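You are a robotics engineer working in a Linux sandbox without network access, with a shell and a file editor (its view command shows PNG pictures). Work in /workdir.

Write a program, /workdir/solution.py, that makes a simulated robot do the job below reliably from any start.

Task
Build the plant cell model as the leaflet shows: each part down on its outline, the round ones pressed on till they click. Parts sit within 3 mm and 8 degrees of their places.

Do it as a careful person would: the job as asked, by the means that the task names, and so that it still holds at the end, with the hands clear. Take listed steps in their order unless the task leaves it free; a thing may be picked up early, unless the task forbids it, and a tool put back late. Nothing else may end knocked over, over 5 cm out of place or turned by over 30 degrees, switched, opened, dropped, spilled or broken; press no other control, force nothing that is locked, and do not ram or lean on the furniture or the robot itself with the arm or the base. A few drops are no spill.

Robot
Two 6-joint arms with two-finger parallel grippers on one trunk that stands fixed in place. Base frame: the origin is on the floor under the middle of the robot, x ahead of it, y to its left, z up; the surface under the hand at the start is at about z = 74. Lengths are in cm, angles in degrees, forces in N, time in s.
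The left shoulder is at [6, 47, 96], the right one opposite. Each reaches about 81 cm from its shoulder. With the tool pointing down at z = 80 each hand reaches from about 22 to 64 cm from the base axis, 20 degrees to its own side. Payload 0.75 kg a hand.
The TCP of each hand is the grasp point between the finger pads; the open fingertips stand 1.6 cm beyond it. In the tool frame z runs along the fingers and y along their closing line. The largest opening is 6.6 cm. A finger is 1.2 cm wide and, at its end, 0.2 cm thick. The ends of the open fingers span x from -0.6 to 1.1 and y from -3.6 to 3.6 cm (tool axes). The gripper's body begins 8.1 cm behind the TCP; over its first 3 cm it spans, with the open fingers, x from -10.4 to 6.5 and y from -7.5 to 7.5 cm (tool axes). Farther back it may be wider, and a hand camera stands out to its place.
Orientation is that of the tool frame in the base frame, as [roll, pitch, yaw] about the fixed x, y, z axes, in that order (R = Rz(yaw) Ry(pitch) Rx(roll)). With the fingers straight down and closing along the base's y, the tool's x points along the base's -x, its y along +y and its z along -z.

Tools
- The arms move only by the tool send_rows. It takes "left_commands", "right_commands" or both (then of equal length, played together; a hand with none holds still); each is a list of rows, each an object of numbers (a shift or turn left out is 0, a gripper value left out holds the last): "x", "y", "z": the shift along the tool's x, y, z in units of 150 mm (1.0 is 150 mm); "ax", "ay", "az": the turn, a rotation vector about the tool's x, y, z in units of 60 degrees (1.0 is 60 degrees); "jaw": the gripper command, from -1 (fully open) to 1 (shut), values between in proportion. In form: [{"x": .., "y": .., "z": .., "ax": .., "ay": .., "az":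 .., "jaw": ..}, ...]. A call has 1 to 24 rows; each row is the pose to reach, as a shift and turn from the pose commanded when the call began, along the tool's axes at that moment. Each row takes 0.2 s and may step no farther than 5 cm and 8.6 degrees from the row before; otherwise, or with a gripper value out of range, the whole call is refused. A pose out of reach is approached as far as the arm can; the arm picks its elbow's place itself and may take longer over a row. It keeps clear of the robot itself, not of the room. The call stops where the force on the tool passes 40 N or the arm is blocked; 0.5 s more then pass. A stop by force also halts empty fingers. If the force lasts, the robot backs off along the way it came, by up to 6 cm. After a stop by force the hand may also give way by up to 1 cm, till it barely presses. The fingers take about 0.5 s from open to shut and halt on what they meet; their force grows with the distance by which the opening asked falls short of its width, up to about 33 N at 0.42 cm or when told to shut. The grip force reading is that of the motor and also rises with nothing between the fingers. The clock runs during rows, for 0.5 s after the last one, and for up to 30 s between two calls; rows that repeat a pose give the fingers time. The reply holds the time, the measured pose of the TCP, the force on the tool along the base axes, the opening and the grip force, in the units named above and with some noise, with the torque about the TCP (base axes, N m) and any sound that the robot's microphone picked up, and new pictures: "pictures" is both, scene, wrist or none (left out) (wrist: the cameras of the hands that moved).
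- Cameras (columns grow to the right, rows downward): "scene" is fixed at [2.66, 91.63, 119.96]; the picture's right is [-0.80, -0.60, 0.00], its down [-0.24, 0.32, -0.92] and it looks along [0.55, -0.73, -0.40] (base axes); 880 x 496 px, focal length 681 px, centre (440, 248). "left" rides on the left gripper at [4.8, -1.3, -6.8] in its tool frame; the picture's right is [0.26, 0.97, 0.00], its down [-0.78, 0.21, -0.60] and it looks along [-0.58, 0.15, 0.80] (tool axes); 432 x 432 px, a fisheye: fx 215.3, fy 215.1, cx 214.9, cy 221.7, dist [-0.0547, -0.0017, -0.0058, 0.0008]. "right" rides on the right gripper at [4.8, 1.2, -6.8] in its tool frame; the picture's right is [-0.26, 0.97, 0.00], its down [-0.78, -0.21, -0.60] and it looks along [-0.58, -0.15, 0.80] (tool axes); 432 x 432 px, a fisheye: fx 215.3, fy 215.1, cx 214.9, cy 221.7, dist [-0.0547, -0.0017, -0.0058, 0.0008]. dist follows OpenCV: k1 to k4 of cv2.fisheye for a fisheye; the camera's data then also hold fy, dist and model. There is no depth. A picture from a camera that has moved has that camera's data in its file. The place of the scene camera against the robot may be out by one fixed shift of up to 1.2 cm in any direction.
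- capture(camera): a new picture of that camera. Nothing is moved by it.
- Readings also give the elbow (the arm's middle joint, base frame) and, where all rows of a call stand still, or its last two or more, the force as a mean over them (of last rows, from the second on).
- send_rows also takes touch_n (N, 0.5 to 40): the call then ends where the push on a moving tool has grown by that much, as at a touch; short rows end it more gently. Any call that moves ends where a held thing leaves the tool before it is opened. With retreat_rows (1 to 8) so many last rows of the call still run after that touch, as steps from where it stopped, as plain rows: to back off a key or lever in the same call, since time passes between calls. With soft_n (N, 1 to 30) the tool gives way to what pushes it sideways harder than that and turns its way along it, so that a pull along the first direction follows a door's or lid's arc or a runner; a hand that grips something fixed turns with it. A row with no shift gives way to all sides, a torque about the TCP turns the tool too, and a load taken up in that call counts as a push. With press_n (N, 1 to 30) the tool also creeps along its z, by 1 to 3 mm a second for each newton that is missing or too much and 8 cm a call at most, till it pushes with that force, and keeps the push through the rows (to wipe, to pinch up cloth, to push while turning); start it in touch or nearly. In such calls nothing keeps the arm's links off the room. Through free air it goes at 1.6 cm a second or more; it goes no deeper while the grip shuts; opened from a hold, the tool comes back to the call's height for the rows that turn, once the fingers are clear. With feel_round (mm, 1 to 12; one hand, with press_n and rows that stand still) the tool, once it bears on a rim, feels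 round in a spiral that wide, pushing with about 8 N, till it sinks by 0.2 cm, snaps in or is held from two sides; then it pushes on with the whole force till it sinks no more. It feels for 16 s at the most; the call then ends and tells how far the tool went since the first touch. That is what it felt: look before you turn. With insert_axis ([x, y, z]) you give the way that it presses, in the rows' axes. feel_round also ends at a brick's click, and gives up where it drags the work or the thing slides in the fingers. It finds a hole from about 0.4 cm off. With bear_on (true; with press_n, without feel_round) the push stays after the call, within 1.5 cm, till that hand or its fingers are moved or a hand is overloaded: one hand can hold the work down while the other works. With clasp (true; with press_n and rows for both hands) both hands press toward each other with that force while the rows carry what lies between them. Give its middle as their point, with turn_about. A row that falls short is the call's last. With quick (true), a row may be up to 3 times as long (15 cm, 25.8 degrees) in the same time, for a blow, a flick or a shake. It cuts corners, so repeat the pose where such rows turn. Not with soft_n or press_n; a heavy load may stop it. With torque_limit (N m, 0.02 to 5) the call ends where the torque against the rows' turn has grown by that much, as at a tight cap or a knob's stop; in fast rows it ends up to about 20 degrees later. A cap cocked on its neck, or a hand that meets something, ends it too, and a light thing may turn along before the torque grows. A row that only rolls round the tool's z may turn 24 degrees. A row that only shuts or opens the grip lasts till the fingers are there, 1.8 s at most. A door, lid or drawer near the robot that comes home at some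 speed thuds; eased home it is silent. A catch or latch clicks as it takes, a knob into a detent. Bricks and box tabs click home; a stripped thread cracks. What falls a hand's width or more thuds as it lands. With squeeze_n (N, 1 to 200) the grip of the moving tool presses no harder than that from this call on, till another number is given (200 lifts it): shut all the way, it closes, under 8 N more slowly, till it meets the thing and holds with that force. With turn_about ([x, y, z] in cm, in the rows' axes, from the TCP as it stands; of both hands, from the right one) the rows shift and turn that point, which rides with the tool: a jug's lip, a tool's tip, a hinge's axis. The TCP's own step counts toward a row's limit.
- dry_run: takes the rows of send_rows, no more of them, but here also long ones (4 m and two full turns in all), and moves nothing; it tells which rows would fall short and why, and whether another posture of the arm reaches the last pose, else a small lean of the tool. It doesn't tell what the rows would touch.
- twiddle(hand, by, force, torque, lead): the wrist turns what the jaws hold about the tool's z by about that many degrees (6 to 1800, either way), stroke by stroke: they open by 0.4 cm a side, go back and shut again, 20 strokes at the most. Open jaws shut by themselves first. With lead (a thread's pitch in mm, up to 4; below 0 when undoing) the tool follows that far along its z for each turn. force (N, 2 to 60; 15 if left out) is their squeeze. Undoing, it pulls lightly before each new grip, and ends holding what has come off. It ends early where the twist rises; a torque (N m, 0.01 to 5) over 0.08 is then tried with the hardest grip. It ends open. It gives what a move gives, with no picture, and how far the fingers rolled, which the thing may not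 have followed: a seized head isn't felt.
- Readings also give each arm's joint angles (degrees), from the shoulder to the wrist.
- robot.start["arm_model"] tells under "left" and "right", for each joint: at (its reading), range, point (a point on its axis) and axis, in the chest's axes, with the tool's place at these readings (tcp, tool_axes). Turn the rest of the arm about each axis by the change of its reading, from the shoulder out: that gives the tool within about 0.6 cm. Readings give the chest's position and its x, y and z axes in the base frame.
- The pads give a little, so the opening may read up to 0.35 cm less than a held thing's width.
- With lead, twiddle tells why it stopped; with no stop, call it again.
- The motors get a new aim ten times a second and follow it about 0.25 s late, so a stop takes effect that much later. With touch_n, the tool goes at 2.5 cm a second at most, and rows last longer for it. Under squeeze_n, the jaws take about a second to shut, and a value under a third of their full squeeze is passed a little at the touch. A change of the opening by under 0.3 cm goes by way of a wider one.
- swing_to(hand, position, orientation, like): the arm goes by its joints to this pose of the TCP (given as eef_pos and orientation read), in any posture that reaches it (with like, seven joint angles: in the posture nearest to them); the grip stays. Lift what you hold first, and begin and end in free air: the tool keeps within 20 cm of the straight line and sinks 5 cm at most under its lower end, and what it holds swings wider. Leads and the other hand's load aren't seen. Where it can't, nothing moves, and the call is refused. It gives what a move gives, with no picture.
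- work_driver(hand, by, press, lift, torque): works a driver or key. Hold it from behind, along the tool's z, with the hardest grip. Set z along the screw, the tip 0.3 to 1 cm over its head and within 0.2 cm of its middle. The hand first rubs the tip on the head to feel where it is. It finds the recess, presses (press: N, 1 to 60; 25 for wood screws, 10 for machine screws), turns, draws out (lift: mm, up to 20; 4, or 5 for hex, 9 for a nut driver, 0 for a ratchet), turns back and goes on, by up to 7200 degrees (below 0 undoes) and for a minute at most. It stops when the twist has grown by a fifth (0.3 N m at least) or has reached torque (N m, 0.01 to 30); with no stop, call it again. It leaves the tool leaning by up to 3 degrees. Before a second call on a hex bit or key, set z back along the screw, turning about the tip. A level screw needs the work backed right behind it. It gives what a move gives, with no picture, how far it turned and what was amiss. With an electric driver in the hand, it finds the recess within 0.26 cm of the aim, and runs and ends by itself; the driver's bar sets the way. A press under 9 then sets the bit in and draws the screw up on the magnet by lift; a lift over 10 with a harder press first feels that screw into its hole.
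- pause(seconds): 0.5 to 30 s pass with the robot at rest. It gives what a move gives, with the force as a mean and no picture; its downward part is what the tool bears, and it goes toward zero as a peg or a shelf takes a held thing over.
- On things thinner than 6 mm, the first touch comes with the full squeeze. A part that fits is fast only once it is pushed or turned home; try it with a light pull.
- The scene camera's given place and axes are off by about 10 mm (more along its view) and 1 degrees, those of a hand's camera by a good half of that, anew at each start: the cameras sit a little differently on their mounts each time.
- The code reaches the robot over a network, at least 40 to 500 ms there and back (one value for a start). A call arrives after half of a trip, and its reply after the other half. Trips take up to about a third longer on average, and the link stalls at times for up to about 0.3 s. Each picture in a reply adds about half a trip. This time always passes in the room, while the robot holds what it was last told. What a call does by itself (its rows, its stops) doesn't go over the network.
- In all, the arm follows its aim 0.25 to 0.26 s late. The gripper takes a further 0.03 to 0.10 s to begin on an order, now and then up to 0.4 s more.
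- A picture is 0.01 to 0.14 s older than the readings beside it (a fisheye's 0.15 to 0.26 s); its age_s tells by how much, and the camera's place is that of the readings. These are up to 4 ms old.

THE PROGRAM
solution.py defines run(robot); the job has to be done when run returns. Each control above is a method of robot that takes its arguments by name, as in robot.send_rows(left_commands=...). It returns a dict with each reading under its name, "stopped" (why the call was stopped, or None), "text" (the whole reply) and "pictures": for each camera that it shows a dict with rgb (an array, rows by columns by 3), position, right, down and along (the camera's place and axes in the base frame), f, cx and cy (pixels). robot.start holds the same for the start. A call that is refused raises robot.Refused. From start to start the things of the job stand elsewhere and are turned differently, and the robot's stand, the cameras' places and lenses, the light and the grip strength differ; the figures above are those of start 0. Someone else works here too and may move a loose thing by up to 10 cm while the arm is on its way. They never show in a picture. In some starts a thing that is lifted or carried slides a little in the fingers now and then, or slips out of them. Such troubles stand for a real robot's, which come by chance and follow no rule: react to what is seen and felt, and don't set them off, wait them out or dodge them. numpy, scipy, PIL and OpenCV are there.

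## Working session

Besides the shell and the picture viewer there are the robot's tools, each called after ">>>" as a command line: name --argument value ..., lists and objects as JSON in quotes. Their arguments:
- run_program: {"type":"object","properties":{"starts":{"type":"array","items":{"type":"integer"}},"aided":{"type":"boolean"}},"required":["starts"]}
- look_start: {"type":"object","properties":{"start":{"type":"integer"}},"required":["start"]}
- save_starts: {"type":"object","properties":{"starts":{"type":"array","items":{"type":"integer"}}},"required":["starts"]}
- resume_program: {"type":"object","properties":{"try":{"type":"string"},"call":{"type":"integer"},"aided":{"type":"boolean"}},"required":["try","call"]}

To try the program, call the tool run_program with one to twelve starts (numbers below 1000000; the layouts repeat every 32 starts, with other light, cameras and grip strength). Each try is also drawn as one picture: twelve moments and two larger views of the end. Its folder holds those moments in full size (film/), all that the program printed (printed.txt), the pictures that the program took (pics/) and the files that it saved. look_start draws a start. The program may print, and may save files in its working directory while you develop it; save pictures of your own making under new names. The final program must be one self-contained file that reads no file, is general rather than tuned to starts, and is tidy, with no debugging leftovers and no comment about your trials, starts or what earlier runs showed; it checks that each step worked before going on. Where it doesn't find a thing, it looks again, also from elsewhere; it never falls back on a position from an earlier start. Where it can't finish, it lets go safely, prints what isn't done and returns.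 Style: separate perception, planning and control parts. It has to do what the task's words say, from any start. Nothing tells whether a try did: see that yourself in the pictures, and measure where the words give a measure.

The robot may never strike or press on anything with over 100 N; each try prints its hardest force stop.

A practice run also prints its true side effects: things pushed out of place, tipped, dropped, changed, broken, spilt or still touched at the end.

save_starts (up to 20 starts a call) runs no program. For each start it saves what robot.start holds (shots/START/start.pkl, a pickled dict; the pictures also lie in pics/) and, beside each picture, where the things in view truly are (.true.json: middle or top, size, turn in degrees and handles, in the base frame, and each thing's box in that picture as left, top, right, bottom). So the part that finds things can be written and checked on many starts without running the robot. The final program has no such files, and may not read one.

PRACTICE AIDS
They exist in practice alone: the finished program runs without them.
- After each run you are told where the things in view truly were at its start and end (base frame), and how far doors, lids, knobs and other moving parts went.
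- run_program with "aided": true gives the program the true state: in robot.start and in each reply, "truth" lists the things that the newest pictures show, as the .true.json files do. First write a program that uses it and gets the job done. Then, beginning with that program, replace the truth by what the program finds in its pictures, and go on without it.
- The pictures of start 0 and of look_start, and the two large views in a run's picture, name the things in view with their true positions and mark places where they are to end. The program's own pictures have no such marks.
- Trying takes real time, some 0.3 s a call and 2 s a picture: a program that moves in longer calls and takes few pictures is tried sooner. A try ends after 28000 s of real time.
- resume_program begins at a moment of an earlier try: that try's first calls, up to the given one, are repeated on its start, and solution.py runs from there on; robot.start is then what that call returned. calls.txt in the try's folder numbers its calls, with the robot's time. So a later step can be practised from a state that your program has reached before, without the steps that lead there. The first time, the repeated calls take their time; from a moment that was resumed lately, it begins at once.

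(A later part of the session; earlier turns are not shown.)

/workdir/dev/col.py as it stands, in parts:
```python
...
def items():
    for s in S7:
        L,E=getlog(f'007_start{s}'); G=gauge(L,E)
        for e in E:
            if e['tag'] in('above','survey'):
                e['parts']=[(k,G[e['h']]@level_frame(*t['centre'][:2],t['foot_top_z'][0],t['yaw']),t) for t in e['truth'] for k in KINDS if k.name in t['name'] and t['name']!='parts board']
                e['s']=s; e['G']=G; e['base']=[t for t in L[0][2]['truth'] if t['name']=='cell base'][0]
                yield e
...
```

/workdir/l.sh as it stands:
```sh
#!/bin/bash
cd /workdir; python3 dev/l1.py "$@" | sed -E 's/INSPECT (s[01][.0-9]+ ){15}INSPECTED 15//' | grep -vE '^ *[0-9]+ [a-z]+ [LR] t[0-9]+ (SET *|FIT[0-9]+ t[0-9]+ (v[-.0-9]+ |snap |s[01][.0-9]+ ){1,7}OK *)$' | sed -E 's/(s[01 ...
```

```bash
cd /workdir && cat src/30_view.py src/34_part.py src/36_find.py
```

```text
# ======================================================================
# Perception: pictures
# ======================================================================

class Lens:
    """A hand camera's fisheye, between camera axes and pixels."""

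    def __init__(self, picture):
        self.focal = np.array([picture["f"], picture.get("fy", picture["f"])])
        self.centre = np.array([picture["cx"], picture["cy"]])
        self.dist = np.asarray(picture["dist"], float)
        self.height, self.width = picture["rgb"].shape[:2]
        columns, rows = np.meshgrid(np.arange(self.width), np.arange(self.height))
        self.all_rays = self.rays(np.stack([columns, rows], -1)).astype(np.float32)
        self.field = self.in_field(np.stack([columns, rows], -1))

    def in_field(self, pixels):
        return np.hypot(pixels[..., 0] - self.width / 2, pixels[..., 1] - self.height / 2) < self.width / 2 - 7

    def _stretch(self, angle):
        square, k = angle * angle, self.dist
        return 1 + square * (k[0] + square * (k[1] + square * (k[2] + square * k[3])))

    def pixels(self, points):
        across = np.hypot(points[..., 0], points[..., 1]) + 1e-12
        angle = np.minimum(np.arctan2(across, points[..., 2]), 1.7)
        return points[..., :2] * (angle * self._stretch(angle) / across)[..., None] * self.focal + self.centre

    def rays(self, pixels):
        flat = (np.asarray(pixels, float) - self.centre) / self.focal
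        radius = np.linalg.norm(flat, axis=-1) + 1e-12
        angle = radius
        for _ in range(8):
            angle = np.minimum(radius / self._stretch(angle), 1.7)
        return np.concatenate([flat * (np.sin(angle) / radius)[..., None], np.cos(angle)[..., None]], -1)


class Fingers:
    """The two wedge-shaped fingers as a hand's camera sees them."""

    TIP = 1.6

    def __init__(self, mount, gap):
        self.mount, self.gap = mount, gap

    def hide(self, points, margin=0.08):
        """Whether a finger is in front of each point given in the camera's axes."""
        normals = np.array([[0, 0, 1], [-1, 0, 0.36], [1, 0, 0.2], [0, -1, -0.1], [0, 1, 0.44]], np.float32)
        bounds = self.TIP * normals[:, 2] + (0, 0.17, 0.82, -self.gap / 2, self.gap / 2 + 0.18) + margin
        hidden = False
        for side in (1, -1):
            faces = normals * (1, side, 1)
            room = (bounds - faces @ self.mount[:3, 3]).astype(np.float32)
            rate = points @ (faces @ self.mount[:3, :3]).T.astype(np.float32) + 1e-9
            enter = np.where(rate < 0, room / rate, 0).max(-1)
            leave = np.where(rate > 0, room / rate, 1).min(-1)
            hidden = hidden | (np.maximum(enter, 0) < np.minimum(leave, 1))
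        return hidden


class View:
    """One picture of a hand's camera, with the best known poses of that camera and of the cell base."""

    WOOD = np.array([0.23, -0.42, 4.75], np.float32)
    FLOOR_TINT = np.array([-0.2, 0.07, 0.3], np.float32)

    def __init__(self, rgb, lens, pose, fingers, base):
        self.rgb = rgb.astype(np.float32)
        self.log = np.log(self.rgb + 8)
        self.lens, self.pose, self.fingers, self.base = lens, pose, fingers, base
        self.finger_mask = fingers.hide(30 * lens.all_rays)
        self.clear = lens.field & ~self.finger_mask

    @cached_property
    def tint(self):
        """Each pixel's redness, blueness and brightness against the wood, whatever the camera's white balance."""
        red, green, blue = np.moveaxis(self.log, -1, 0)
        tint = np.stack([red - green, blue - green, self.log.mean(-1)], -1) - self.WOOD
        on_floor = self._off_base(FLOOR_Z) < 0
        misses = (tint - on_floor[..., None] * self.FLOOR_TINT)[::4, ::4][self.clear[::4, ::4]]
        cast = np.zeros(3, np.float32)
        for spread in (0.15, 0.1, 0.07, 0.05, 0.05):
            weights = np.exp(-0.5 * np.square((misses - cast) / (spread, 1.5 * spread, 0.5)).sum(1)) + 1e-9
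            cast = (weights @ misses / weights.sum()).astype(np.float32)
        return tint - cast

    @cached_property
    def grain(self):
        """The edges' directions as vectors at twice their angle, about 1 long on any clear edge."""
        smooth = cv2.GaussianBlur(self.log, (0, 0), 0.9)
        right, down = (cv2.Sobel(smooth, cv2.CV_32F, *order, scale=0.125) for order in ((1, 0), (0, 1)))
        right, down = (slope - 0.55 * slope.mean(-1, keepdims=True) for slope in (right, down))
        xx, xy, yy = (right * right).sum(-1), (right * down).sum(-1), (down * down).sum(-1)
        return np.stack([xx - yy, 2 * xy], -1) / (xx + yy + 0.022 ** 2)[..., None]

    def colouring(self, kind):
        """From 0 to 1: how far each pixel's tint has gone from the wood's toward that of a kind of part."""
        wanted = kind.tint.astype(np.float32)
        return np.clip(self.tint @ wanted / (wanted @ wanted), 0, 1) * self.clear

    def edginess(self, pixels, normals):
        """From -1 to 1: how plainly an edge with that normal runs through each pixel."""
        grain = sample(self.grain, pixels.reshape(-1, pixels.shape[-2], 2)).reshape(pixels.shape)
        return grain[..., 0] * (normals[:, 0] ** 2 - normals[:, 1] ** 2) + grain[..., 1] * 2 * normals.prod(1)

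    def pixels(self, points):
        return self.lens.pixels(carry(inverse(self.pose), points))

    def _off_base(self, height):
        """How far outside the cell base each pixel's ray comes down to a height."""
        rays = self.lens.all_rays @ self.pose[:3, :3].T
        lengths = (height - self.pose[2, 3]) / np.minimum(rays[..., 2:], -1e-3)
        return off_base(self.base, self.pose[:3, 3] + lengths * rays)

    @cached_property
    def _beside_base(self):
        view = copy(self)
        view.tint, view.grain = self.tint, self.grain
        view.clear = self.clear & (self._off_base(FLOOR_Z + RIM_HEIGHT) > 0.3)
        return view

    def toward(self, point):
        """The view of a part at a point: beside the cell base, what that hides is left out."""
        return self if off_base(self.base, point) < 0 else self._beside_base

    def _look_up(self, mask, pixels):
        index = np.round(pixels).astype(int)
        return mask[np.clip(index[..., 1], 0, self.lens.height - 1), np.clip(index[..., 0], 0, self.lens.width - 1)]

    def is_clear(self, pixels):
        return self._look_up(self.clear, pixels)

    def before_fingers(self, pixels, points):
        """Whether points in the camera's axes, at those pixels, stand out against a finger behind them."""
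        return self._look_up(self.finger_mask, pixels) & ~self.fingers.hide(points)

    def cover(self, points):
        """Marks as hidden all that lies behind a convex body, given by points in the room."""
        mask = np.zeros(self.clear.shape, np.uint8)
        cv2.fillConvexPoly(mask, cv2.convexHull(np.round(self.pixels(points)).astype(np.int32)), 1)
        self.clear &= cv2.dilate(mask, np.ones((7, 7))) == 0

    def from_above(self, image, points):
        """One of the view's images at a grid of points in the room, and where they are seen."""
        pixels = self.pixels(points)
        return sample(image, pixels), self.is_clear(pixels)


def level_grid(middle, half, height, scale):
    """Points of a level square, scale to the cm: columns run along x, rows along y."""
    steps = np.arange(-round(half * scale), round(half * scale) + 1) / scale
    x, y = np.meshgrid(middle[0] + steps, middle[1] + steps)
    return np.stack([x, y, np.full_like(x, height)], -1)


def sample(image, pixels):
    pixels = pixels.astype(np.float32)
    return cv2.remap(image, pixels[..., 0], pixels[..., 1], cv2.INTER_LINEAR, borderMode=cv2.BORDER_REPLICATE)


def profiles(image, pixels, normals, offsets):
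    """Picture values along each normal, averaged over three parallel lines."""
    lines = pixels[:, None] + offsets[None, :, None] * normals[:, None]
    sideways = np.c_[-normals[:, 1], normals[:, 0]][:, None]
    return sum(sample(image, lines + k * sideways) for k in (-1, 0, 1)) / 3


def peak_near(response, index):
    """Sub-sample place of the maximum of each row next to index."""
    rows = np.arange(len(index))
    index = np.clip(index, 3, response.shape[1] - 4)
    index = index - 2 + np.argmax(np.stack([response[rows, index + k] for k in range(-2, 3)], 1), 1)
    before, here, after = (response[rows, index + k] for k in (-1, 0, 1))
    return index + np.clip(0.5 * (before - after) / np.minimum(before - 2 * here + after, -1e-9), -1, 1)


def edge_normals(lens, pose, points, tangents):
    """Pixels of a model's edge points and the edges' normals in the picture."""
    pixels = lens.pixels(carry(pose, points))
    along = unit(lens.pixels(carry(pose, points + 0.01 * tangents)) - pixels)
    return pixels, np.c_[-along[:, 1], along[:, 0]]


def edge_gradients(lens, pose, points, normals):
    """Pixels of model points, and how they move along their normals with a twist of the model."""
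    seen = carry(pose, points)
    pixels = lens.pixels(seen)
    slope = np.stack([((lens.pixels(seen + 1e-3 * axis) - pixels) * normals).sum(1) * 1e3
                      for axis in pose[:3, :3].T], 1)
    return pixels, np.c_[slope, np.radians(np.cross(points, slope))]


@dataclass
class Edges:
    """Points on a model's edges, their normals in a picture, where it shows them, and with what weight."""
    points: np.ndarray
    normals: np.ndarray
    found: np.ndarray
    weights: np.ndarray

    @staticmethod
    def join(groups):
        return Edges(*map(np.concatenate, zip(*((one.points, one.normals, one.found, one.weights) for one in groups))))


@dataclass
class Fit:
    """A model's pose in the camera, and how many of its visible edge points lie on edges."""
    pose: np.ndarray
    hits: int
    visible: int

    @property
    def support(self):
        return self.hits / max(self.visible, 1)


def fit_edges(lens, pose, edges, scale, guess, spread):
    """Robustly fits a pose in the camera to edges, and tells which of them it meets.

    The pose is held to a guess within a spread: six twists of the model, or their sizes along its own axes.
    """
    spread = np.diag(spread) if np.ndim(spread) == 1 else spread
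    prior, misses = np.linalg.inv(spread.T @ spread), np.full(len(edges.points), np.inf)
    for _ in range(4 if len(edges.points) >= 8 else 0):
        pixels, jacobian = edge_gradients(lens, pose, edges.points, edges.normals)
        misses = ((edges.found - pixels) * edges.normals).sum(1)
        trust = edges.weights / (1 + np.square(misses / scale)) ** 2 / scale ** 2
        pull = jacobian.T @ (trust * misses) + prior @ twist_of(inverse(pose) @ guess)
        pose = pose @ twist(np.linalg.solve(jacobian.T @ (jacobian * trust[:, None]) + prior, pull))
    return pose, (abs(misses) < 1.0) & (edges.weights > 0.09)
# ======================================================================
# Perception: the parts
# ======================================================================

class Shape:
    """A part's convex body, with its foot in the plane z = 0, and its outline in pictures."""

    RING = 48
    BEVEL = (0.12, 0.12)

    def __init__(self, kind):
        self.kind = kind
        a, b, top = kind.bloom * kind.length / 2, kind.bloom * kind.width / 2, kind.height
        if kind.dome:
            slope = np.radians(np.arange(0, 90, 9))
            levels = [(0, 0), *zip(a * (1 - np.cos(slope)), top - kind.dome * (1 - np.sin(slope)))]
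        else:
            border, step = kind.plate or self.BEVEL
            levels = [(0, 0), (0, top - step), (border, top)]
        rings = [oval(a - inset, b - inset, kind.power, self.RING) for inset, _ in levels]
        self.cloud = np.vstack([ring + (0, 0, z) for (ring, _), (_, z) in zip(rings, levels)])
        self.shoulder, self.shoulder_tangents = self.cloud[self.RING:2 * self.RING], rings[1][1]
        self.plate, self.plate_tangents = self.cloud[-self.RING::2], rings[-1][1][::2]

    def outline(self, pose, count=64):
        """Points and tangents of the silhouette, for a pose in the camera."""
        seen = carry(pose, self.cloud)
        ahead = unit(seen.mean(0))
        across = unit(np.cross(ahead, (0, 1, 0.01)))
        flat = np.c_[seen @ across, seen @ np.cross(ahead, across)] / np.maximum(seen @ ahead, 0.1)[:, None]
        hull = cv2.convexHull(flat.astype(np.float32), returnPoints=False)[:, 0]
        hull = np.r_[hull, hull[0]]
        along = np.r_[0, np.cumsum(np.linalg.norm(np.diff(flat[hull], axis=0), axis=1))]
        marks = np.linspace(0, along[-1], count, endpoint=False)
        points = np.stack([np.interp(marks, along, column) for column in self.cloud[hull].T], 1)
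        return points, unit(np.roll(points, -1, 0) - np.roll(points, 1, 0))

    def crease(self, pose):
        """The stretch of a flat top's edge that lies inside the silhouette."""
        sight = unit(inverse(pose)[:3, 3] - self.shoulder)
        facing = (sight * np.cross(self.shoulder_tangents, (0, 0, 1))).sum(1) > 0.2
        use = facing & (sight[:, 2] > 0.2) & (self.kind.dome == 0)
        return self.shoulder[use], self.shoulder_tangents[use]

    def edges(self, pose, count=64):
        """The silhouette, the crease, and the edge of the pale plate that some parts have on top."""
        use = (unit(inverse(pose)[:3, 3] - self.plate)[:, 2] > 0.3) & bool(self.kind.plate)
        pieces = self.outline(pose, count), self.crease(pose), (self.plate[use], self.plate_tangents[use])
        return [np.vstack(column) for column in zip(*pieces)]

    def measure(self, view, pose, reach, above=-1.0):
        """The visible edges above a height on the part, sought within a reach in pixels."""
        points, tangents = self.edges(pose)
        pixels, normals = edge_normals(view.lens, pose, points, tangents)
        use = view.is_clear(pixels) | (view.lens.in_field(pixels) & view.before_fingers(pixels, carry(pose, points)))
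        use &= points[:, 2] > above
        points, pixels, normals = points[use], pixels[use], normals[use]
        if not use.any():
            return Edges(points, normals, pixels, np.zeros(0))
        offsets = np.arange(-reach - 3, reach + 3.1, 0.5)
        steepness = np.linalg.norm(gaussian_filter1d(profiles(view.rgb, pixels, normals, offsets), 1.5, 1, 1), axis=2)
        match = view.edginess(pixels + offsets[:, None, None] * normals, normals).T
        merit = np.sqrt(steepness) * np.maximum(match, 0) * np.exp(-0.3 * np.square(offsets / reach))
        index = merit[:, 6:-6].argmax(1) + 6
        found = pixels + (offsets[0] + 0.5 * peak_near(steepness, index))[:, None] * normals
        return Edges(points, normals, found, np.clip(match[np.arange(len(index)), index], 0, 1) ** 2)

    def search(self, view, poses, shifts, above=-1.0):
        """Of all the poses in the camera, each with all the shifts, the one whose edges and colour match best."""
        colouring = view.colouring(self.kind)
        best, best_score = poses[0], -np.inf
        for pose in poses:
            points, tangents = self.edges(pose, 36)
            weights = np.where(points[:, 2] > 0.5, 1.0, 0.5 * (points[:, 2] > above))
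            pixels = view.lens.pixels(carry(pose, points) + shifts[:, None])
            match = view.edginess(pixels, edge_normals(view.lens, pose, points, tangents)[1])
            ring = pixels[:, :36]
            spokes = ring - ring.mean(1, keepdims=True)
            filling = sample(colouring, ring - 0.25 * spokes) - sample(colouring, ring + 0.25 * spokes)
            clear = view.is_clear(pixels)
            scores = np.where(clear, match, 0.3) @ weights / weights.sum() + 0.5 * (filling * clear[:, :36]).mean(1)
            wall = self.crease(pose)[0][::2] * (1, 1, 0) + (0, 0, self.shoulder[0, 2] / 2)
            if len(wall):
                wall = view.lens.pixels(carry(pose, wall) + shifts[:, None])
                scores += 0.4 * np.where(view.is_clear(wall), sample(colouring, wall) - 0.7, 0).mean(1)
            if scores.max() > best_score:
                best, best_score = shifted(pose, shifts[scores.argmax()]), scores.max()
        return best, best_score

    def fit(self, view, guess, spread, above=-1.0):
        """Refines a pose in the camera that is good to a few pixels, held to the guess within a spread."""
        pose = guess
        for reach in (3.5, 2.5, 1.5, 1.5):
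            edges = self.measure(view, pose, reach, above)
            pose, hits = fit_edges(view.lens, pose, edges, reach / 2.2, guess, spread)
        clear = view.is_clear(edges.found)
        return Fit(pose, int((hits & clear).sum()), max(clear.sum(), 20))

    def tints(self, view, pose):
        """The tints at points spread within the silhouette."""
        pixels = view.lens.pixels(carry(pose, self.outline(pose, 24)[0]))
        middle = pixels.mean(0)
        within = middle + (pixels - middle) * np.array([0.25, 0.5, 0.65, 0.8])[:, None, None]
        return sample(view.tint, within)[view.is_clear(within)]


SHAPES = {kind: Shape(kind) for kind in KINDS}


@dataclass(eq=False)
class Part:
    """A loose part, with the pose of its foot in the room and how sure that sighting is."""
    kind: Kind
    pose: np.ndarray
    sureness: float = 1.0
    failed_grips: list = field(default_factory=list)

    @property
    def middle(self):
        return carry(self.pose, (0, 0, self.kind.height / 2))

    @property
    def body(self):
        return carry(self.pose, SHAPES[self.kind].cloud)

    def among(self, parts, reach):
        """The last of some parts that is of this one's kind and within reach of it, or None."""
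        return next((part for part in parts[::-1] if part.kind == self.kind and apart(part.pose, self.pose) < reach), None)

    def bears(self, point):
        """Whether something at that point would stand on the part's plate."""
        x, y, _ = carry(inverse(self.pose), point)
        return bool(self.kind.plate) and np.hypot(x / self.kind.length, y / self.kind.width) < 0.45

    def move_to(self, pose):
        """Takes a newly seen pose, the way round that is nearest to the old one."""
        twist_round = wrap(yaw_of(inverse(self.pose) @ pose))
        back = twist_round if self.kind.round else twist_round - wrap(twist_round, 180)
        self.pose = pose @ frame(axes=level_axes(-back))
        if lean_of(self.pose) < 3:
            self.pose = levelled(self.pose, self.pose[2, 3])

    def footprint(self, margin=0.0):
        """Points whose convex hull, seen from above, is the part grown by a margin."""
        body = self.body
        return body + margin * unit((body - self.middle) * (1, 1, 0))


def tint_miss(kind, tints):
    """How far tints are from those that a kind of part shows."""
    span = np.subtract(kind.deep, kind.pale)
    rest = tints[..., :2] - kind.pale
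    rest = rest - np.clip(rest @ span / (span @ span), 0, 1)[..., None] * span
    shade = tints[..., 2] - np.clip(tints[..., 2], *kind.brightness)
    return np.sqrt(np.square(rest).sum(-1) + np.square(0.4 * shade)) / max(np.linalg.norm(kind.tint[:2]) / 0.4, 1)


def is_wood(tints):
    """Wood keeps its hue in shade and glare, which only deepen or pale it."""
    paleness = tints[..., 1]
    return ((abs(tints[..., 0] + 0.4 * paleness) < 0.085) & (paleness > -0.25) & (paleness < 0.17)
            & (tints[..., 2] > -1.0))


def is_floor(tints):
    return (np.linalg.norm(tints[..., :2] - View.FLOOR_TINT[:2], axis=-1) < 0.13) & (tints[..., 2] > -1.0)


class PartFinder:
    """Finds the loose parts in one view: spots of their colour first, then their outline round each spot."""

    SCALE = 3.0

    def __init__(self, view, ground):
        self.view, self.base, self.ground = view, view.base, ground
        eye = view.pose[:3, 3]
        self.grid = level_grid(eye, max(1.45 * (eye[2] - TABLE_Z), 20), TABLE_Z + 1.5, self.SCALE)
        on_base = off_base(self.base, self.grid) < 0
        self.grid[on_base, 2] += FLOOR_HEIGHT
        self.tint, self.seen = view.from_above(view.tint, self.grid)

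    def _blurred(self, radius):
        weight = self.seen.astype(np.float32)
        total, count = (cv2.GaussianBlur(image, (0, 0), radius * self.SCALE)
                        for image in (self.tint * weight[..., None], weight))
        return total / np.maximum(count, 1e-3)[..., None]

    def spots(self, kind, most=8):
        inner, outer = self._blurred(0.22 * kind.width), self._blurred(0.7 * kind.width + 0.5)
        contrast = ((inner - outer) @ unit(kind.tint) * (tint_miss(kind, inner) < 0.17) * self.seen).astype(np.float32)
        size = 2 * int(kind.length * self.SCALE / 2) + 1
        peaks = (contrast >= cv2.dilate(contrast, np.ones((size, size)))) & (contrast > 0.12 * np.linalg.norm(kind.tint))
        return self.grid[peaks][np.argsort(-contrast[peaks])[:most]]

    def _surround(self, view, shape, pose):
        """The share of bare ground round an outline."""
        pixels = view.lens.pixels(carry(pose, shape.outline(pose, 24)[0]))
        per_cm = view.lens.focal[0] / np.linalg.norm(pose[:3, 3])
        ring = pixels + unit(pixels - pixels.mean(0)) * per_cm * np.array([0.6, 1.0])[:, None, None]
        tints = sample(view.tint, ring)[view.is_clear(ring)]
        near_base = off_base(self.base, (view.pose @ pose)[:3, 3]) < 1
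        return (is_wood(tints) | (is_floor(tints) & near_base)).sum() / max(len(tints), 12)

    def examine(self, kind, spot):
        """The part of that kind that fits round a spot, or None."""
        view, shape = self.view.toward(spot), SHAPES[kind]
        foot = np.r_[(spot + 0.7 * unit(spot - view.pose[:3, 3]))[:2], self.ground(spot)]
        poses = inverse(view.pose) @ frame(foot, level_axes(np.arange(0, 1 if kind.round else 180, 12)))
        step = max(0.17, 2 * np.linalg.norm(poses[0, :3, 3]) / view.lens.focal[0])
        rough, score = shape.search(view, poses, lattice(1.3 + 0.1 * kind.length, step, view.pose[:2, :3]))
        if score < 0.3:
            return None
        fit = shape.fit(view, rough, (0.6, 0.6, 0.35, 0.3, 0.3, 8))
        tints = shape.tints(view, fit.pose)
        if len(tints) < 40:
            return None
        misses = {other: tint_miss(other, tints.mean(0)) for other in KINDS}
        colour = np.exp(-np.square(misses[kind] / 0.15)) * (misses[kind] < min(misses.values()) + 0.04)
        near = np.interp(np.linalg.norm(fit.pose[:3, 3]), (14, 17), (0.85, 0))
        alone = np.interp(self._surround(view, shape, fit.pose), (0.3, 0.75), (near, 1))
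        return Part(kind, view.pose @ fit.pose, fit.support * colour * alone)

    def find(self, kinds, expected):
        """The parts of some kinds that the view shows, also looked for where some are expected."""
        spots = [(kind, spot) for kind in kinds for spot in self.spots(kind)]
        spots += [(part.kind, part.middle) for part in expected
                  if all(kind != part.kind or np.linalg.norm((spot - part.middle)[:2]) > 1 for kind, spot in spots)]
        parts = [self.examine(kind, spot) for kind, spot in spots]
        return distinct([part for part in parts if part and part.sureness >= 0.3])


def shows(view, part):
    """Whether a part would be in plain sight."""
    near = apart(part.pose, view.pose) < 1.2 * (view.pose[2, 3] - TABLE_Z)
    return near and view.toward(part.middle).is_clear(view.pixels(part.body[::8])).mean() > 0.85


def distinct(parts):
    """The surest of the sightings at each place."""
    kept = []
    for part in sorted(parts, key=lambda part: -part.sureness):
        if all(np.linalg.norm((part.middle - other.middle)[:2]) > 0.5 * (part.kind.width + other.kind.width)
               for other in kept):
            kept.append(part)
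    return kept


def slid_in_sight(pose, camera, height):
    """A pose moved to another height along the line in which a camera sees it."""
    sight = raised(pose, 1)[:3, 3] - camera[:3, 3]
    return shifted(pose, sight * (height - pose[2, 3]) / sight[2])


def drawn_to_height(pose, camera, height):
    """A sighting moved part of the way to a height, along the line of sight, in which it is least sure."""
    sight = unit(raised(pose, 1)[:3, 3] - camera[:3, 3])
    return shifted(pose, sight * sight[2] * np.clip(height - pose[2, 3], -0.35, 0.35) / (sight[2] ** 2 + 0.6))


def standing_level(seen, mapped):
    """The likeliest level for a part to stand on, from its height as seen and the map's."""
    levels = np.array([TABLE_Z, TABLE_Z + Terrain.TRAY_FLOOR, max(mapped, TABLE_Z + Terrain.TRAY_FLOOR)])
    return levels[abs(levels - 0.6 * seen - 0.4 * mapped).argmin()]


def refit_standing(view, kind, guess, ground, reach, yaws=(0,)):
    """The pose in the room, and the support, of a part that stands within reach of a guess, at about a height."""
    view, shape, into_camera = view.toward(guess[:3, 3]), SHAPES[kind], inverse(view.pose)
    shifts, results = lattice(reach, 0.12, guess[:3, :2].T @ view.pose[:3, :3]), []
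    for rise in (-0.25, 0, 0.25, 0.5):
        seen = into_camera @ slid_in_sight(guess, view.pose, ground + rise)
        turned = seen @ frame(axes=level_axes((0,) if kind.round else yaws))
        for near in (shifts, shifts[np.linalg.norm(shifts, axis=1) < 0.3]):
            rough, score = shape.search(view, turned, near)
            fit = shape.fit(view, rough, (0.4, 0.4, 0.15, 0.3, 0.3, 6))
            pose = view.pose @ fit.pose
            surprise = 0.4 * (pose[2, 3] - ground - 0.1) ** 2 + 0.1 * apart(pose, view.pose @ seen) ** 2
            results.append((fit.support + 0.3 * score - surprise, pose, fit.support))
    return max(results, key=lambda result: result[0])[1:]


def refit_held(view, kind, held):
    """The pose in the tool, and the support, of a held part that may have slid, swung or turned square in the fingers."""
    shape, from_tool, pivot = SHAPES[kind], inverse(view.fingers.mount), frame(GRIP_POINT)
    above, skew = -1.0 if kind.dome else 0.5, 0 if kind.round else wrap(heading_of(inverse(held)), 90)

    def play(shift, swing, roll):
        steps = np.diag([shift, 0.03 + 0.003 * abs(skew), shift, roll, swing])
        return np.array([twist_of(inverse(held) @ pivot @ twist(np.r_[step, 0]) @ inverse(pivot) @ held) for step in steps]
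                        + [(0, 0, 0, 0, 0, roll + 0.2 + 0.2 * abs(skew))])

    fit = shape.fit(view, from_tool @ held, play(0.07, 0.6, 0.3), above)
    for swings, enough in (((0, -5, 5, -10, 10), 0.76), ((-16, 16, -22, 22, -28, 28, -34, 34), 0.83)):
        if fit.support < 0.75:
            swung = [from_tool @ pivot @ frame(axes=turn((0, swing, 0))) @ inverse(pivot) @ held @ frame(axes=level_axes(yaw))
                     for swing in swings for yaw in np.linspace(0, skew, int(abs(skew) / 4) + 1)]
            rough, _ = shape.search(view, swung, lattice(1.0, 0.1, from_tool[:3, [0, 2]].T), above)
            slid = shape.fit(view, rough, play(0.2, 2, 1.5), above)
            fit = slid if slid.support > max(fit.support + 0.15, enough) else fit
    return view.fingers.mount @ fit.pose, fit.support


def seat_support(view, kind, seat):
    """From 0 to 1: how plainly a view shows a part right at a pose in the room."""
    shape = SHAPES[kind]
    fit = shape.fit(view, inverse(view.pose) @ seat, (0.05, 0.05, 0.03, 0.2, 0.2, 1), above=0.6)
    tints = shape.tints(view, fit.pose)
    return fit.support * (is_floor(tints).sum() < 0.5 * len(tints) or kind is STARCH)
```

```bash
cd /workdir && awk '$1>=700 && $1<=745' runs/019_start103/log.txt | cut -c1-200; cd dev; python3 - <<'E'
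import pickle
D=pickle.load(open('/workdir/runs/019_start103/rec.pkl','rb'))
for i in list(range(706,716))+list(range(724,731)):
    n,k,r=D['calls'][i]
    print(i+1,n,{a:(len(b) if isinstance(b,list) else b) for a,b in k.items()},r.get('right_finger_gap'),r.get('right_finger_force'),r.get('right_eef_pos'),r.get('stopped'),r.get('heard'))
E
```

```text
 700 1519    ! send_rows  snap
 700 1519     lower 0 [-0.04 -0.04  0.03] [-5.1, 4.0, 2.5]
 702 1522   OK 13 TRUE [39.8, 10.8] z79.5 y-41 l0 slot[0.1 0.1] 49
 702 1522 TAKE vacuole right (59.8,-29.5,74.64 y82 l0) h82 t10 skew 0 gap 6.6/0.8 cost 0.2
 708 1536     stand _surround [ 0.01  0.03  0.01 -0.07] 0.91 (60.0,-29.6,74.55 y82 l0) TRUE [60.5, -29.9] z74.6 y82 l0
 710 1538     stand _close_on [ 0.02  0.04 -0.04 -0.28] 0.92 (60.2,-29.6,74.54 y82 l0) TRUE [60.7, -29.9] z74.6 y82 l0
 711 1541   held [0.6  0.04 2.6 ] gap 5.12
 711 1541 FIT 14 h91 t10
 712 1543    ! send_rows the held thing left the tool; the commanded pose i 
 714 1546 SETBACK check the vacuole slipped out
 714 1546 LOOK FOR vacuole
 720 1557 TAKE vacuole right (60.9,-29.7,74.57 y83 l0) h83 t10 skew 0 gap 6.6/0.8 cost 0.4
 724 1565     stand _surround [ 0.02 -0.   -0.   -0.14] 0.89 (61.0,-29.7,74.55 y83 l0) TRUE [61.5, -30.0] z74.6 y83 l0
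 726 1568     stand _close_on [ 0.02  0.03 -0.01  0.2 ] 0.89 (60.9,-29.7,74.56 y83 l0) TRUE [61.4, -29.9] z74.6 y83 l0
 727 1570   held [0.54 0.03 2.22] gap 5.13
 727 1570 FIT 14 h90 t10
 728 1573    ! send_rows the held thing left the tool; the commanded pose i 
 730 1576 SETBACK check the vacuole slipped out
 730 1576 LOOK FOR vacuole
 734 1582 TAKE vacuole right (57.9,-22.1,74.55 y80 l0) h80 t10 skew 0 gap 6.6/0.8 cost 0.3
 739 1591     stand _surround [ 0.02  0.01 -0.01 -0.04] 0.90 (57.8,-23.1,74.56 y86 l0) TRUE [58.4, -23.4] z74.6 y85 l0
 741 1594     stand _close_on [0.03 0.03 0.01 0.04] 0.91 (57.7,-23.1,74.59 y86 l0) TRUE [58.3, -23.3] z74.6 y85 l0
 742 1596   held [0.6  0.03 2.53] gap 5.09
 742 1596 FIT 14 h91 t10
 744 1600     inhand [-0.01  0.   -0.    0.04 -0.06 -0.07] 0.92
 744 1600     sight [ 0.14 -0.07  3.13 -0.14  0.15 -0.29] 240 0.85
707 send_rows {'right_commands': 6} 6.58 0.0 [60.74, -29.74, 77.41] None None
708 capture {'camera': 'right'} None None None None None
709 send_rows {'right_commands': 1, 'squeeze_n': 8} 5.15 6.9 [60.82, -29.8, 77.45] None None
710 capture {'camera': 'right'} None None None None None
711 send_rows {'right_commands': 1, 'squeeze_n': 200} 5.12 22.6 [60.81, -29.77, 77.47] None None
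712 send_rows {'right_commands': 18} 0.02 18.1 [58.12, -23.13, 82.35] stopped in row 8 (right hand): the held thing left the tool; the commanded pose is now the measured one None
713 send_rows {'right_commands': 1, 'squeeze_n': 200} 0.02 17.8 [58.11, -23.18, 82.4] None None
714 send_rows {'right_commands': 1, 'squeeze_n': 200} 6.6 0.0 [58.13, -23.2, 82.49] None None
715 send_rows {'right_commands': 4} 6.6 0.0 [58.12, -23.23, 83.13] None None
716 swing_to {'hand': 'right', 'position': 3, 'orientation': 3, 'like': 7} 6.6 0.1 [58.12, -23.23, 83.13] None None
725 send_rows {'right_commands': 1, 'squeeze_n': 8} 5.18 7.0 [61.55, -29.85, 77.09] None None
726 capture {'camera': 'right'} None None None None None
727 send_rows {'right_commands': 1, 'squeeze_n': 200} 5.13 22.8 [61.55, -29.84, 77.11] None None
728 send_rows {'right_commands': 18} 0.0 17.1 [52.21, -12.92, 81.94] stopped in row 12 (right hand): the held thing left the tool; the commanded pose is now the measured one None
729 send_rows {'right_commands': 1, 'squeeze_n': 200} 0.0 16.8 [52.24, -12.95, 81.96] None None
730 send_rows {'right_commands': 1, 'squeeze_n': 200} 6.55 0.1 [52.27, -12.9, 82.02] None None
731 send_rows {'right_commands': 4} 6.55 0.0 [52.3, -12.82, 82.68] None None
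```

```bash
cd /workdir/dev; tail -5 ../runs/019_start103/printed.txt | cut -c1-300; ls ../runs/019_start103/ | head; python3 - <<'E'
import pickle,glob,re
for f in sorted(glob.glob('/workdir/runs/01[2-9]_*/rec.pkl')):
    D=pickle.load(open(f,'rb'))
    o=[]
    for i,(n,k,r) in enumerate(D['calls']):
        if k.get('squeeze_n')==200:
            s='left' if 'left_commands' in k else 'right'
            if k[s+'_commands'][0].get('jaw')==1 and 4.9<r[s+'_finger_gap']<5.3: o.append((s[0],r[s+'_finger_gap'],r[s+'_finger_force']))
    left=[i for i,(n,k,r) in enumerate(D['calls']) if 'left the tool' in (r.get('stopped') or '')]
    print(f.split('/')[-2][:12].replace('_start',':'),*[f"{a}{b}/{c:.0f}" for a,b,c in o],left or '',end=' | ')
E
RAW=1 BOX=0,0,432,432 python3 rec.py 019_start103 3 1.2 710 717 719 726 732 738
```

```text
calls.txt
film
film.png
log.txt
pics
printed.txt
rec.pkl
solution.py
012:2 r5.1/31  | 012:6 r5.1/27  | 013:0 r5.12/32  | 013:1 r5.14/32  | 013:3 r5.2/29  | 013:4 r5.17/32  | 013:5 r5.1/32 l5.13/32  | 013:7 r5.15/20  | 014:10 r5.1/32  | 014:11 r5.09/32  | 014:12  | 014:13 r5.11/20  | 014:14 r5.17/20  | 014:15 r5.13/32  | 014:8 r5.12/31  | 014:9 r5.14/31  | 015:34 r5.11/32  | 015:35 r5.16/32  | 015:38 r5.14/20  | 015:40 r5.1/31  | 015:42 r5.14/26  | 015:43 r5.11/32  | 015:44 r5.09/31  | 015:47  | 016:64 r5.1/31  | 016:65 r5.12/27  | 016:67 r5.16/30  | 016:68 r5.11/32  | 016:69  | 016:71 r5.13/32  | 017:32 r5.13/32  | 017:33 r5.14/23  | 017:36 r5.19/20  | 017:37 r5.14/23  | 017:39 r5.14/32  | 017:41 r5.16/26  | 017:43 r5.13/32  | 017:45  | 017:46 r5.12/31  | 017:47 l4.92/26 r5.15/26  | 018:45 r5.11/32  | 018:66 l4.92/33 r5.09/32  | 018:70 r5.09/22  | 018:72 r5.12/32  | 018:73 r5.1/32  | 018:74 r5.15/32  | 018:75 r5.14/23  | 018:76 r5.09/25  | 018:77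 r5.07/32  | 018:78 r5.13/22  | 018:79 r5.12/19  | 018:96 r5.12/32  | 019:100 r5.19/32  | 019:102  | 019:103 r5.12/23 r5.13/23 r5.09/22 [711, 727] | 019:109  | 019:110  | 019:111  | 019:128 l4.93/21 r5.14/22  | 019:97 r5.11/32  | 
```

View /workdir/v/r.png

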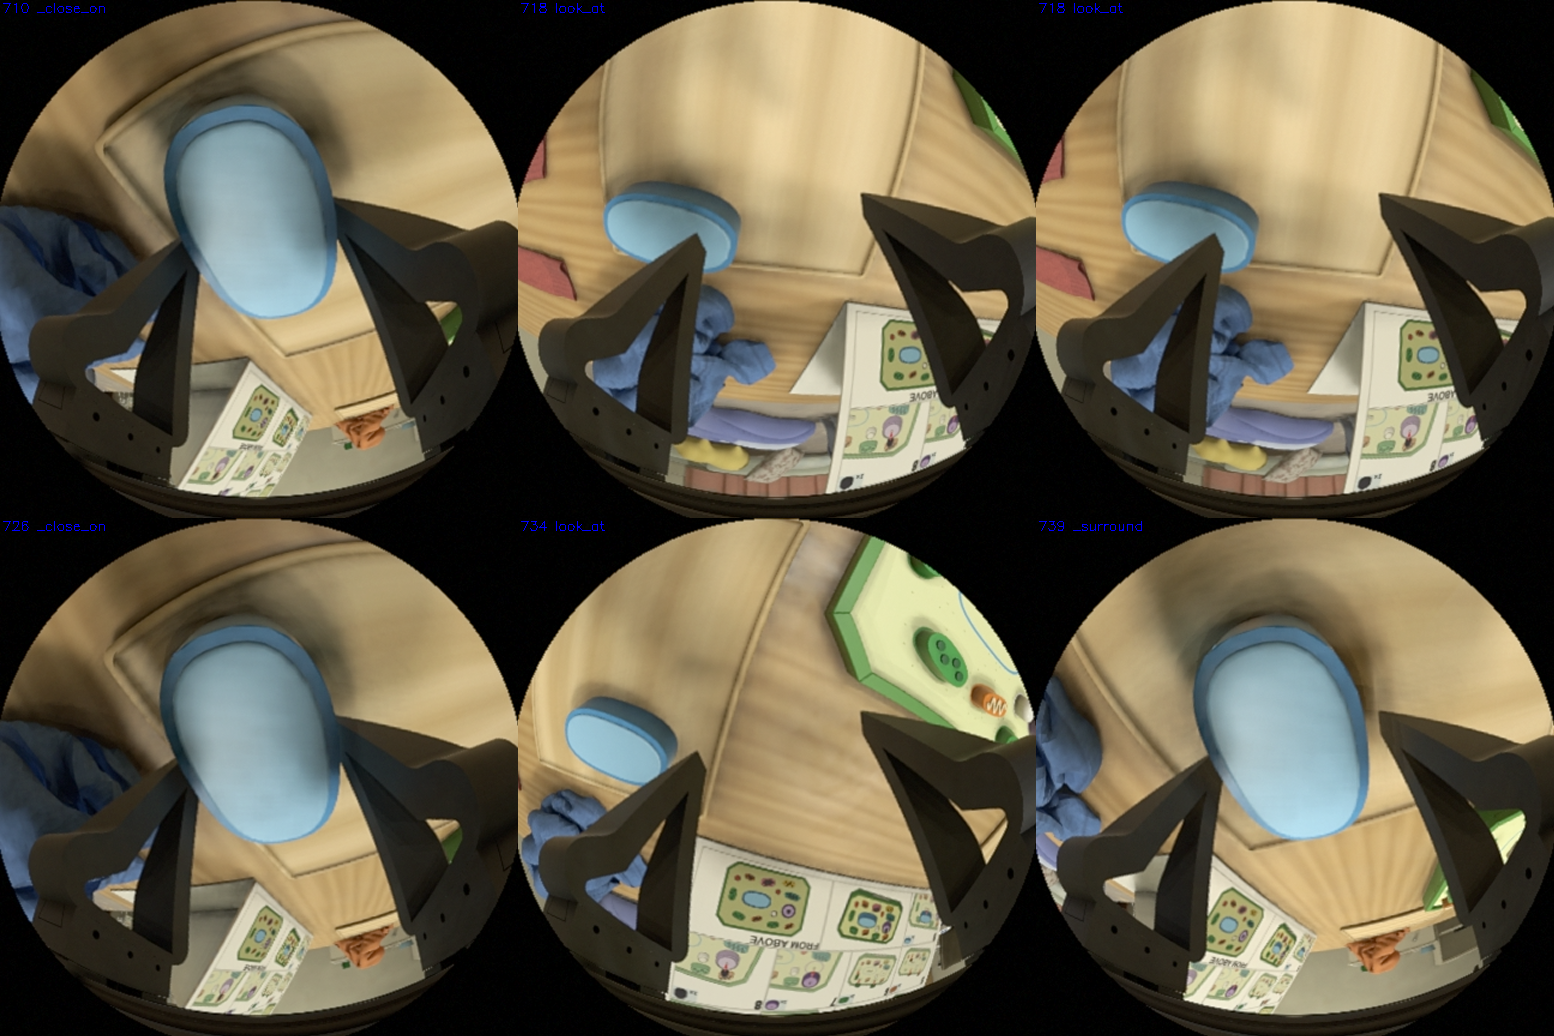

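```bash
cd /workdir; for s in 102 111 109 110; do echo "== $s"; W=230 ./l.sh 019_start$s | awk '/DROPPED/{f=1} f' | head -32; done
```

```text
== 102
 318 mitoch L t30 FIT7 t30 DROPPED mitochondrion SB(347):the mitochondrion slipped out 
 359 mitoch R t0 FIT7 t0 SB(389):the mitochondrion can't be brought over its place FIT7 t0 SB(411):the mitochondrion can't be brought over its place FIT7 t1 SB(433):the mitochondrion can't be brought over its place SET 
 437 mitoch R t0 FIT7 t0 SB(466):the mitochondrion can't be brought over its place FIT7 t0 SB(488):the mitochondrion can't be brought over its place FIT7 t1 SB(510):the mitochondrion can't be brought over its place SET 
 532 mitoch R t10 SB(534):the mitochondrion wasn't seen where it was 
 534 mitoch R t0 FIT8 t0 DROPPED mitochondrion SB(547):the mitochondrion slipped out SB(547):the mitochondrion is out of reach 
 547 LOOK 
 578 chloro R t10 FIT9 t10 DROPPED chloroplast SB(591):the chloroplast slipped out 
 591 chloro R t0 SB(593):the chloroplast wasn't seen where it was 
 593 LOOK 
 645 chloro R t20 FIT11 t20 DROPPED chloroplast SB(659):the chloroplast slipped out 
 659 LOOK 
 719 nucleo L t20 SET DROPPED nucleolus SB(733):the nucleolus slipped out SB(733):the nucleolus is out of reach 
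 733 LOOK 
 746 nucleo R t0 FIT13 t0 v.28 v.25 F v.33 v.26 F v.38 v.21 F v.10 v-.29 F [inhand 801 -.34,.26,1.13,8.55,14.32,-.05] SB(801):the cell base or the held part has moved SET !803 the force on the tool passed its 
 805 nucleo R t0 SB(809):the nucleolus wasn't seen where it was NB NB NB NB pull 0.0 None 
 826 nucleo R t0 FIT13 t0 v.61 v.61 v.49 v.46 v.09 F v.19 v.13 F v.21 v.09 F v.21 v.12 F v.19 v.12 F SB(895):the nucleolus wouldn't go down SET 
 899 nucleo R t0 FIT13 t1 v.73 v.72 v.70 v.72 F v.72 F v.70 F SB(956):the nucleolus wouldn't go down SET 
 960 nucleo R t0 SB(971):the grip on the nucleolus didn't hold 
 971 nucleo R t0 FIT13 t0 DROPPED nucleolus SB(991):the nucleolus slipped out SB(991):the nucleolus is out of reach NB 
1001 2271 Traceback (most recent call last): 
  File "solution.py", line 2420, in run 
    try: _run(R) 
         ~~~~^^^ 
  File "solution.py", line 2334, in run 
    stage() 
    ~~~~~^^ 
  File "solution.py", line 2363, in g 
    try: r=f(*a,**k) 
           ~^^^^^^^^ 
  File "solution.py", line 2321, in build 
    self._fill(slot) 
    ~~~~~~~~~~^^^^^^ 
== 111
 464 chloro R t0 FIT11 t0 DROPPED chloroplast SB(477):the chloroplast slipped out 
 477 LOOK 
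 534 nucleo L t10 FIT13 t10 [inhand 551 -.04,-.01,-.36,.08,3.24,-.01] DROPPED nucleolus SB(566):the nucleolus slipped out 
 566 LOOK SB(631):no nucleolus was found 
 631 LOOK 
 638 nucleo L t10 !639 row 8 (row 8: the arm would !642 row 1 (row 1: the arm would SB(642):the left hand was stopped on its way 
 642 nucleo L t0 !645 row 4 (row 4: the arm would !648 row 1 (row 1: the arm would SB(648):the left hand was stopped on its way 
 648 nucleo L t40 !651 row 5 (row 5: the arm would !654 row 2 (row 2: the arm would SB(654):the left hand was stopped on its way NB NB NB NB NB NB pull 0.0 None 
 674 nucleo L t55 SB(677):the nucleolus wasn't seen where it was 
 677 LOOK !679 row 5 (row 5: the arm would !682 row 3 (row 3: the arm would SB(682):the left hand was stopped on its way 
 682 LOOK !685 row 3 (row 3: the arm would !688 row 3 (row 3: the arm would SB(688):the left hand was stopped on its way 
 688 LOOK !691 row 3 (row 3: the arm would !694 row 3 (row 3: the arm would SB(694):the left hand was stopped on its way 
 694 LOOK !697 row 3 (row 3: the arm would !700 row 3 (row 3: the arm would SB(700):the left hand was stopped on its way NB NB NB NB NB NB 
 719 LOOK !720 row 19 (row 19: the arm would !723 row 3 (row 3: the arm would SB(723):the right hand was stopped on its way 
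 723 LOOK !726 row 3 (row 3: the arm would !729 row 3 (row 3: the arm would SB(729):the right hand was stopped on its way 
 729 LOOK !732 row 3 (row 3: the arm would !735 row 2 (row 2: the arm would SB(735):the right hand was stopped on its way 
 735 LOOK !738 row 3 (row 3: the arm would !741 row 2 (row 2: the arm would SB(741):the right hand was stopped on its way 
 741 LOOK !744 row 3 (row 3: the arm would !747 row 2 (row 2: the arm would SB(747):the right hand was stopped on its way 
 747 LOOK !750 row 3 (row 3: the arm would !753 row 2 (row 2: the arm would SB(753):the right hand was stopped on its way 
 753 LOOK !756 row 3 (row 3: the arm would !759 row 2 (row 2: the arm would SB(759):the right hand was stopped on its way 
 759 LOOK !762 row 3 (row 3: the arm would !765 row 3 (row 3: the arm would SB(765):the right hand was stopped on its way 
 765 LOOK !768 row 3 (row 3: the arm would !771 row 3 (row 3: the arm would SB(771):the right hand was stopped on its way 
 771 LOOK !774 row 3 (row 3: the arm would !777 row 2 (row 2: the arm would SB(777):the right hand was stopped on its way 
 777 LOOK !780 row 3 (row 3: the arm would !783 row 3 (row 3: the arm would SB(783):the right hand was stopped on its way 
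 783 LOOK !786 row 3 (row 3: the arm would !789 row 2 (row 2: the arm would SB(789):the right hand was stopped on its way 
 789 LOOK !792 row 3 (row 3: the arm would !795 row 2 (row 2: the arm would SB(795):the right hand was stopped on its way 
 795 LOOK !798 row 3 (row 3: the arm would !801 row 2 (row 2: the arm would SB(801):the right hand was stopped on its way 
 801 LOOK !804 row 3 (row 3: the arm would !807 row 2 (row 2: the arm would SB(807):the right hand was stopped on its way 
 807 LOOK !810 row 3 (row 3: the arm would !813 row 2 (row 2: the arm would SB(813):the right hand was stopped on its way 
 813 LOOK !816 row 3 (row 3: the arm would !819 row 2 (row 2: the arm would SB(819):the right hand was stopped on its way 
 819 LOOK !822 row 3 (row 3: the arm would !825 row 2 (row 2: the arm would SB(825):the right hand was stopped on its way 
 825 LOOK !828 row 3 (row 3: the arm would !831 row 2 (row 2: the arm would SB(831):the right hand was stopped on its way 
== 109
 170 golgi R t0 FIT5 t0 DROPPED golgi body SB(189):the golgi body slipped out 
 189 LOOK 
 191 golgi R t0 SB(197):the fingers didn't get round the golgi body 
 197 LOOK 
 199 golgi R t0 SB(206):the fingers didn't get round the golgi body 
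 206 LOOK 
 208 golgi R t0 SB(217):the fingers didn't get round the golgi body 
 217 LOOK 
 219 golgi R t0 SB(225):the fingers didn't get round the golgi body NB NB NB NB NB NB pull 0.0 None 
 321 mitoch R t0 FIT8 t0 DROPPED mitochondrion SB(335):the mitochondrion slipped out 
 335 LOOK 
 337 mitoch R t0 FIT8 t0 DROPPED mitochondrion SB(358):the mitochondrion slipped out 
 358 LOOK 
 360 mitoch R t0 SB(366):the fingers didn't get round the mitochondrion 
 366 LOOK 
 377 mitoch R t0 SB(380):the mitochondrion wasn't seen where it was 
 380 LOOK 
 386 mitoch R t0 FIT8 t1 v.63 v.67 v.70 SB(458):the mitochondrion can't be brought over its place FIT8 t2 v.67 v.67 v.66 v.70 F v.66 F v.66 F SB(528):the mitochondrion wouldn't go down SET NB NB NB NB NB NB pull 0.0 None 
 549 mitoch R t0 SB(552):the mitochondrion wasn't seen where it was 
 552 LOOK 
 558 mitoch R t0 SB(567):the grip on the mitochondrion didn't hold 
 567 mitoch R t0 SB(569):the mitochondrion has moved 
 569 mitoch R t0 SB(578):the fingers didn't get round the mitochondrion 
 578 LOOK 
 582 mitoch R t0 SB(588):the fingers didn't get round the mitochondrion NB NB NB NB NB NB pull 0.0 None 
 618 mitoch R t0 SB(625):the fingers didn't get round the mitochondrion 
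 625 LOOK !626 the arm was blocked (arm near the SB(626):the right hand was stopped on its way 
 626 LOOK !629 row 3 (row 3: the arm would !632 row 3 (row 3: the arm would SB(632):the right hand was stopped on its way 
 632 LOOK !635 row 3 (row 3: the arm would !638 row 3 (row 3: the arm would SB(638):the right hand was stopped on its way NB NB NB NB NB NB pull 0.0 None 
 657 mitoch R t0 SB(664):the fingers didn't get round the mitochondrion 
 664 LOOK 
 668 mitoch R t0 SB(674):the fingers didn't get round the mitochondrion 
== 110
 141 vesicl R t0 FIT2 t0 DROPPED vesicle SB(156):the vesicle slipped out 
 156 LOOK 
 242 mitoch L t0 FIT6 t0 DROPPED mitochondrion SB(267):the mitochondrion slipped out 
 267 LOOK 
 269 mitoch L t0 SB(275):the fingers didn't get round the mitochondrion 
 275 LOOK 
 289 mitoch L t0 FIT6 t0 DROPPED mitochondrion SB(316):the mitochondrion slipped out 
 316 LOOK 
 344 mitoch L t15 SB(346):the mitochondrion wasn't seen where it was 
 346 mitoch L t0 SB(353):the fingers didn't get round the mitochondrion 
 353 LOOK SB(369):the mitochondrion is out of reach 
 369 LOOK 
 375 mitoch L t20 SB(378):the mitochondrion has moved 
 378 mitoch L t0 SB(385):the fingers didn't get round the mitochondrion NB NB NB NB NB pull 0.0 None 
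 403 mitoch L t0 SB(406):the mitochondrion has moved 
 406 mitoch L t0 SB(412):the fingers didn't get round the mitochondrion 
 412 LOOK 
 429 mitoch L t0 SB(435):the fingers didn't get round the mitochondrion 
 435 LOOK 
 445 mitoch L t0 SB(452):the fingers didn't get round the mitochondrion 
 452 LOOK SB(463):the mitochondrion is out of reach NB NB NB NB NB 
 480 LOOK pull 0.0 None 
 491 mitoch L t55 SB(493):the mitochondrion wasn't seen where it was 
 493 LOOK 
 497 mitoch L t50 SB(499):the mitochondrion wasn't seen where it was 
 499 LOOK 
 505 mitoch L t55 SB(507):the mitochondrion wasn't seen where it was 
 507 LOOK 
 511 mitoch L t55 SB(513):the mitochondrion has moved 
 513 mitoch L t55 SB(515):the mitochondrion wasn't seen where it was NB NB NB NB NB pull 0.0 None 
 532 mitoch L t50 SB(535):the mitochondrion wasn't seen where it was SB(535):the mitochondrion is out of reach 
 535 mitoch L t0 SB(537):the mitochondrion has moved 
```

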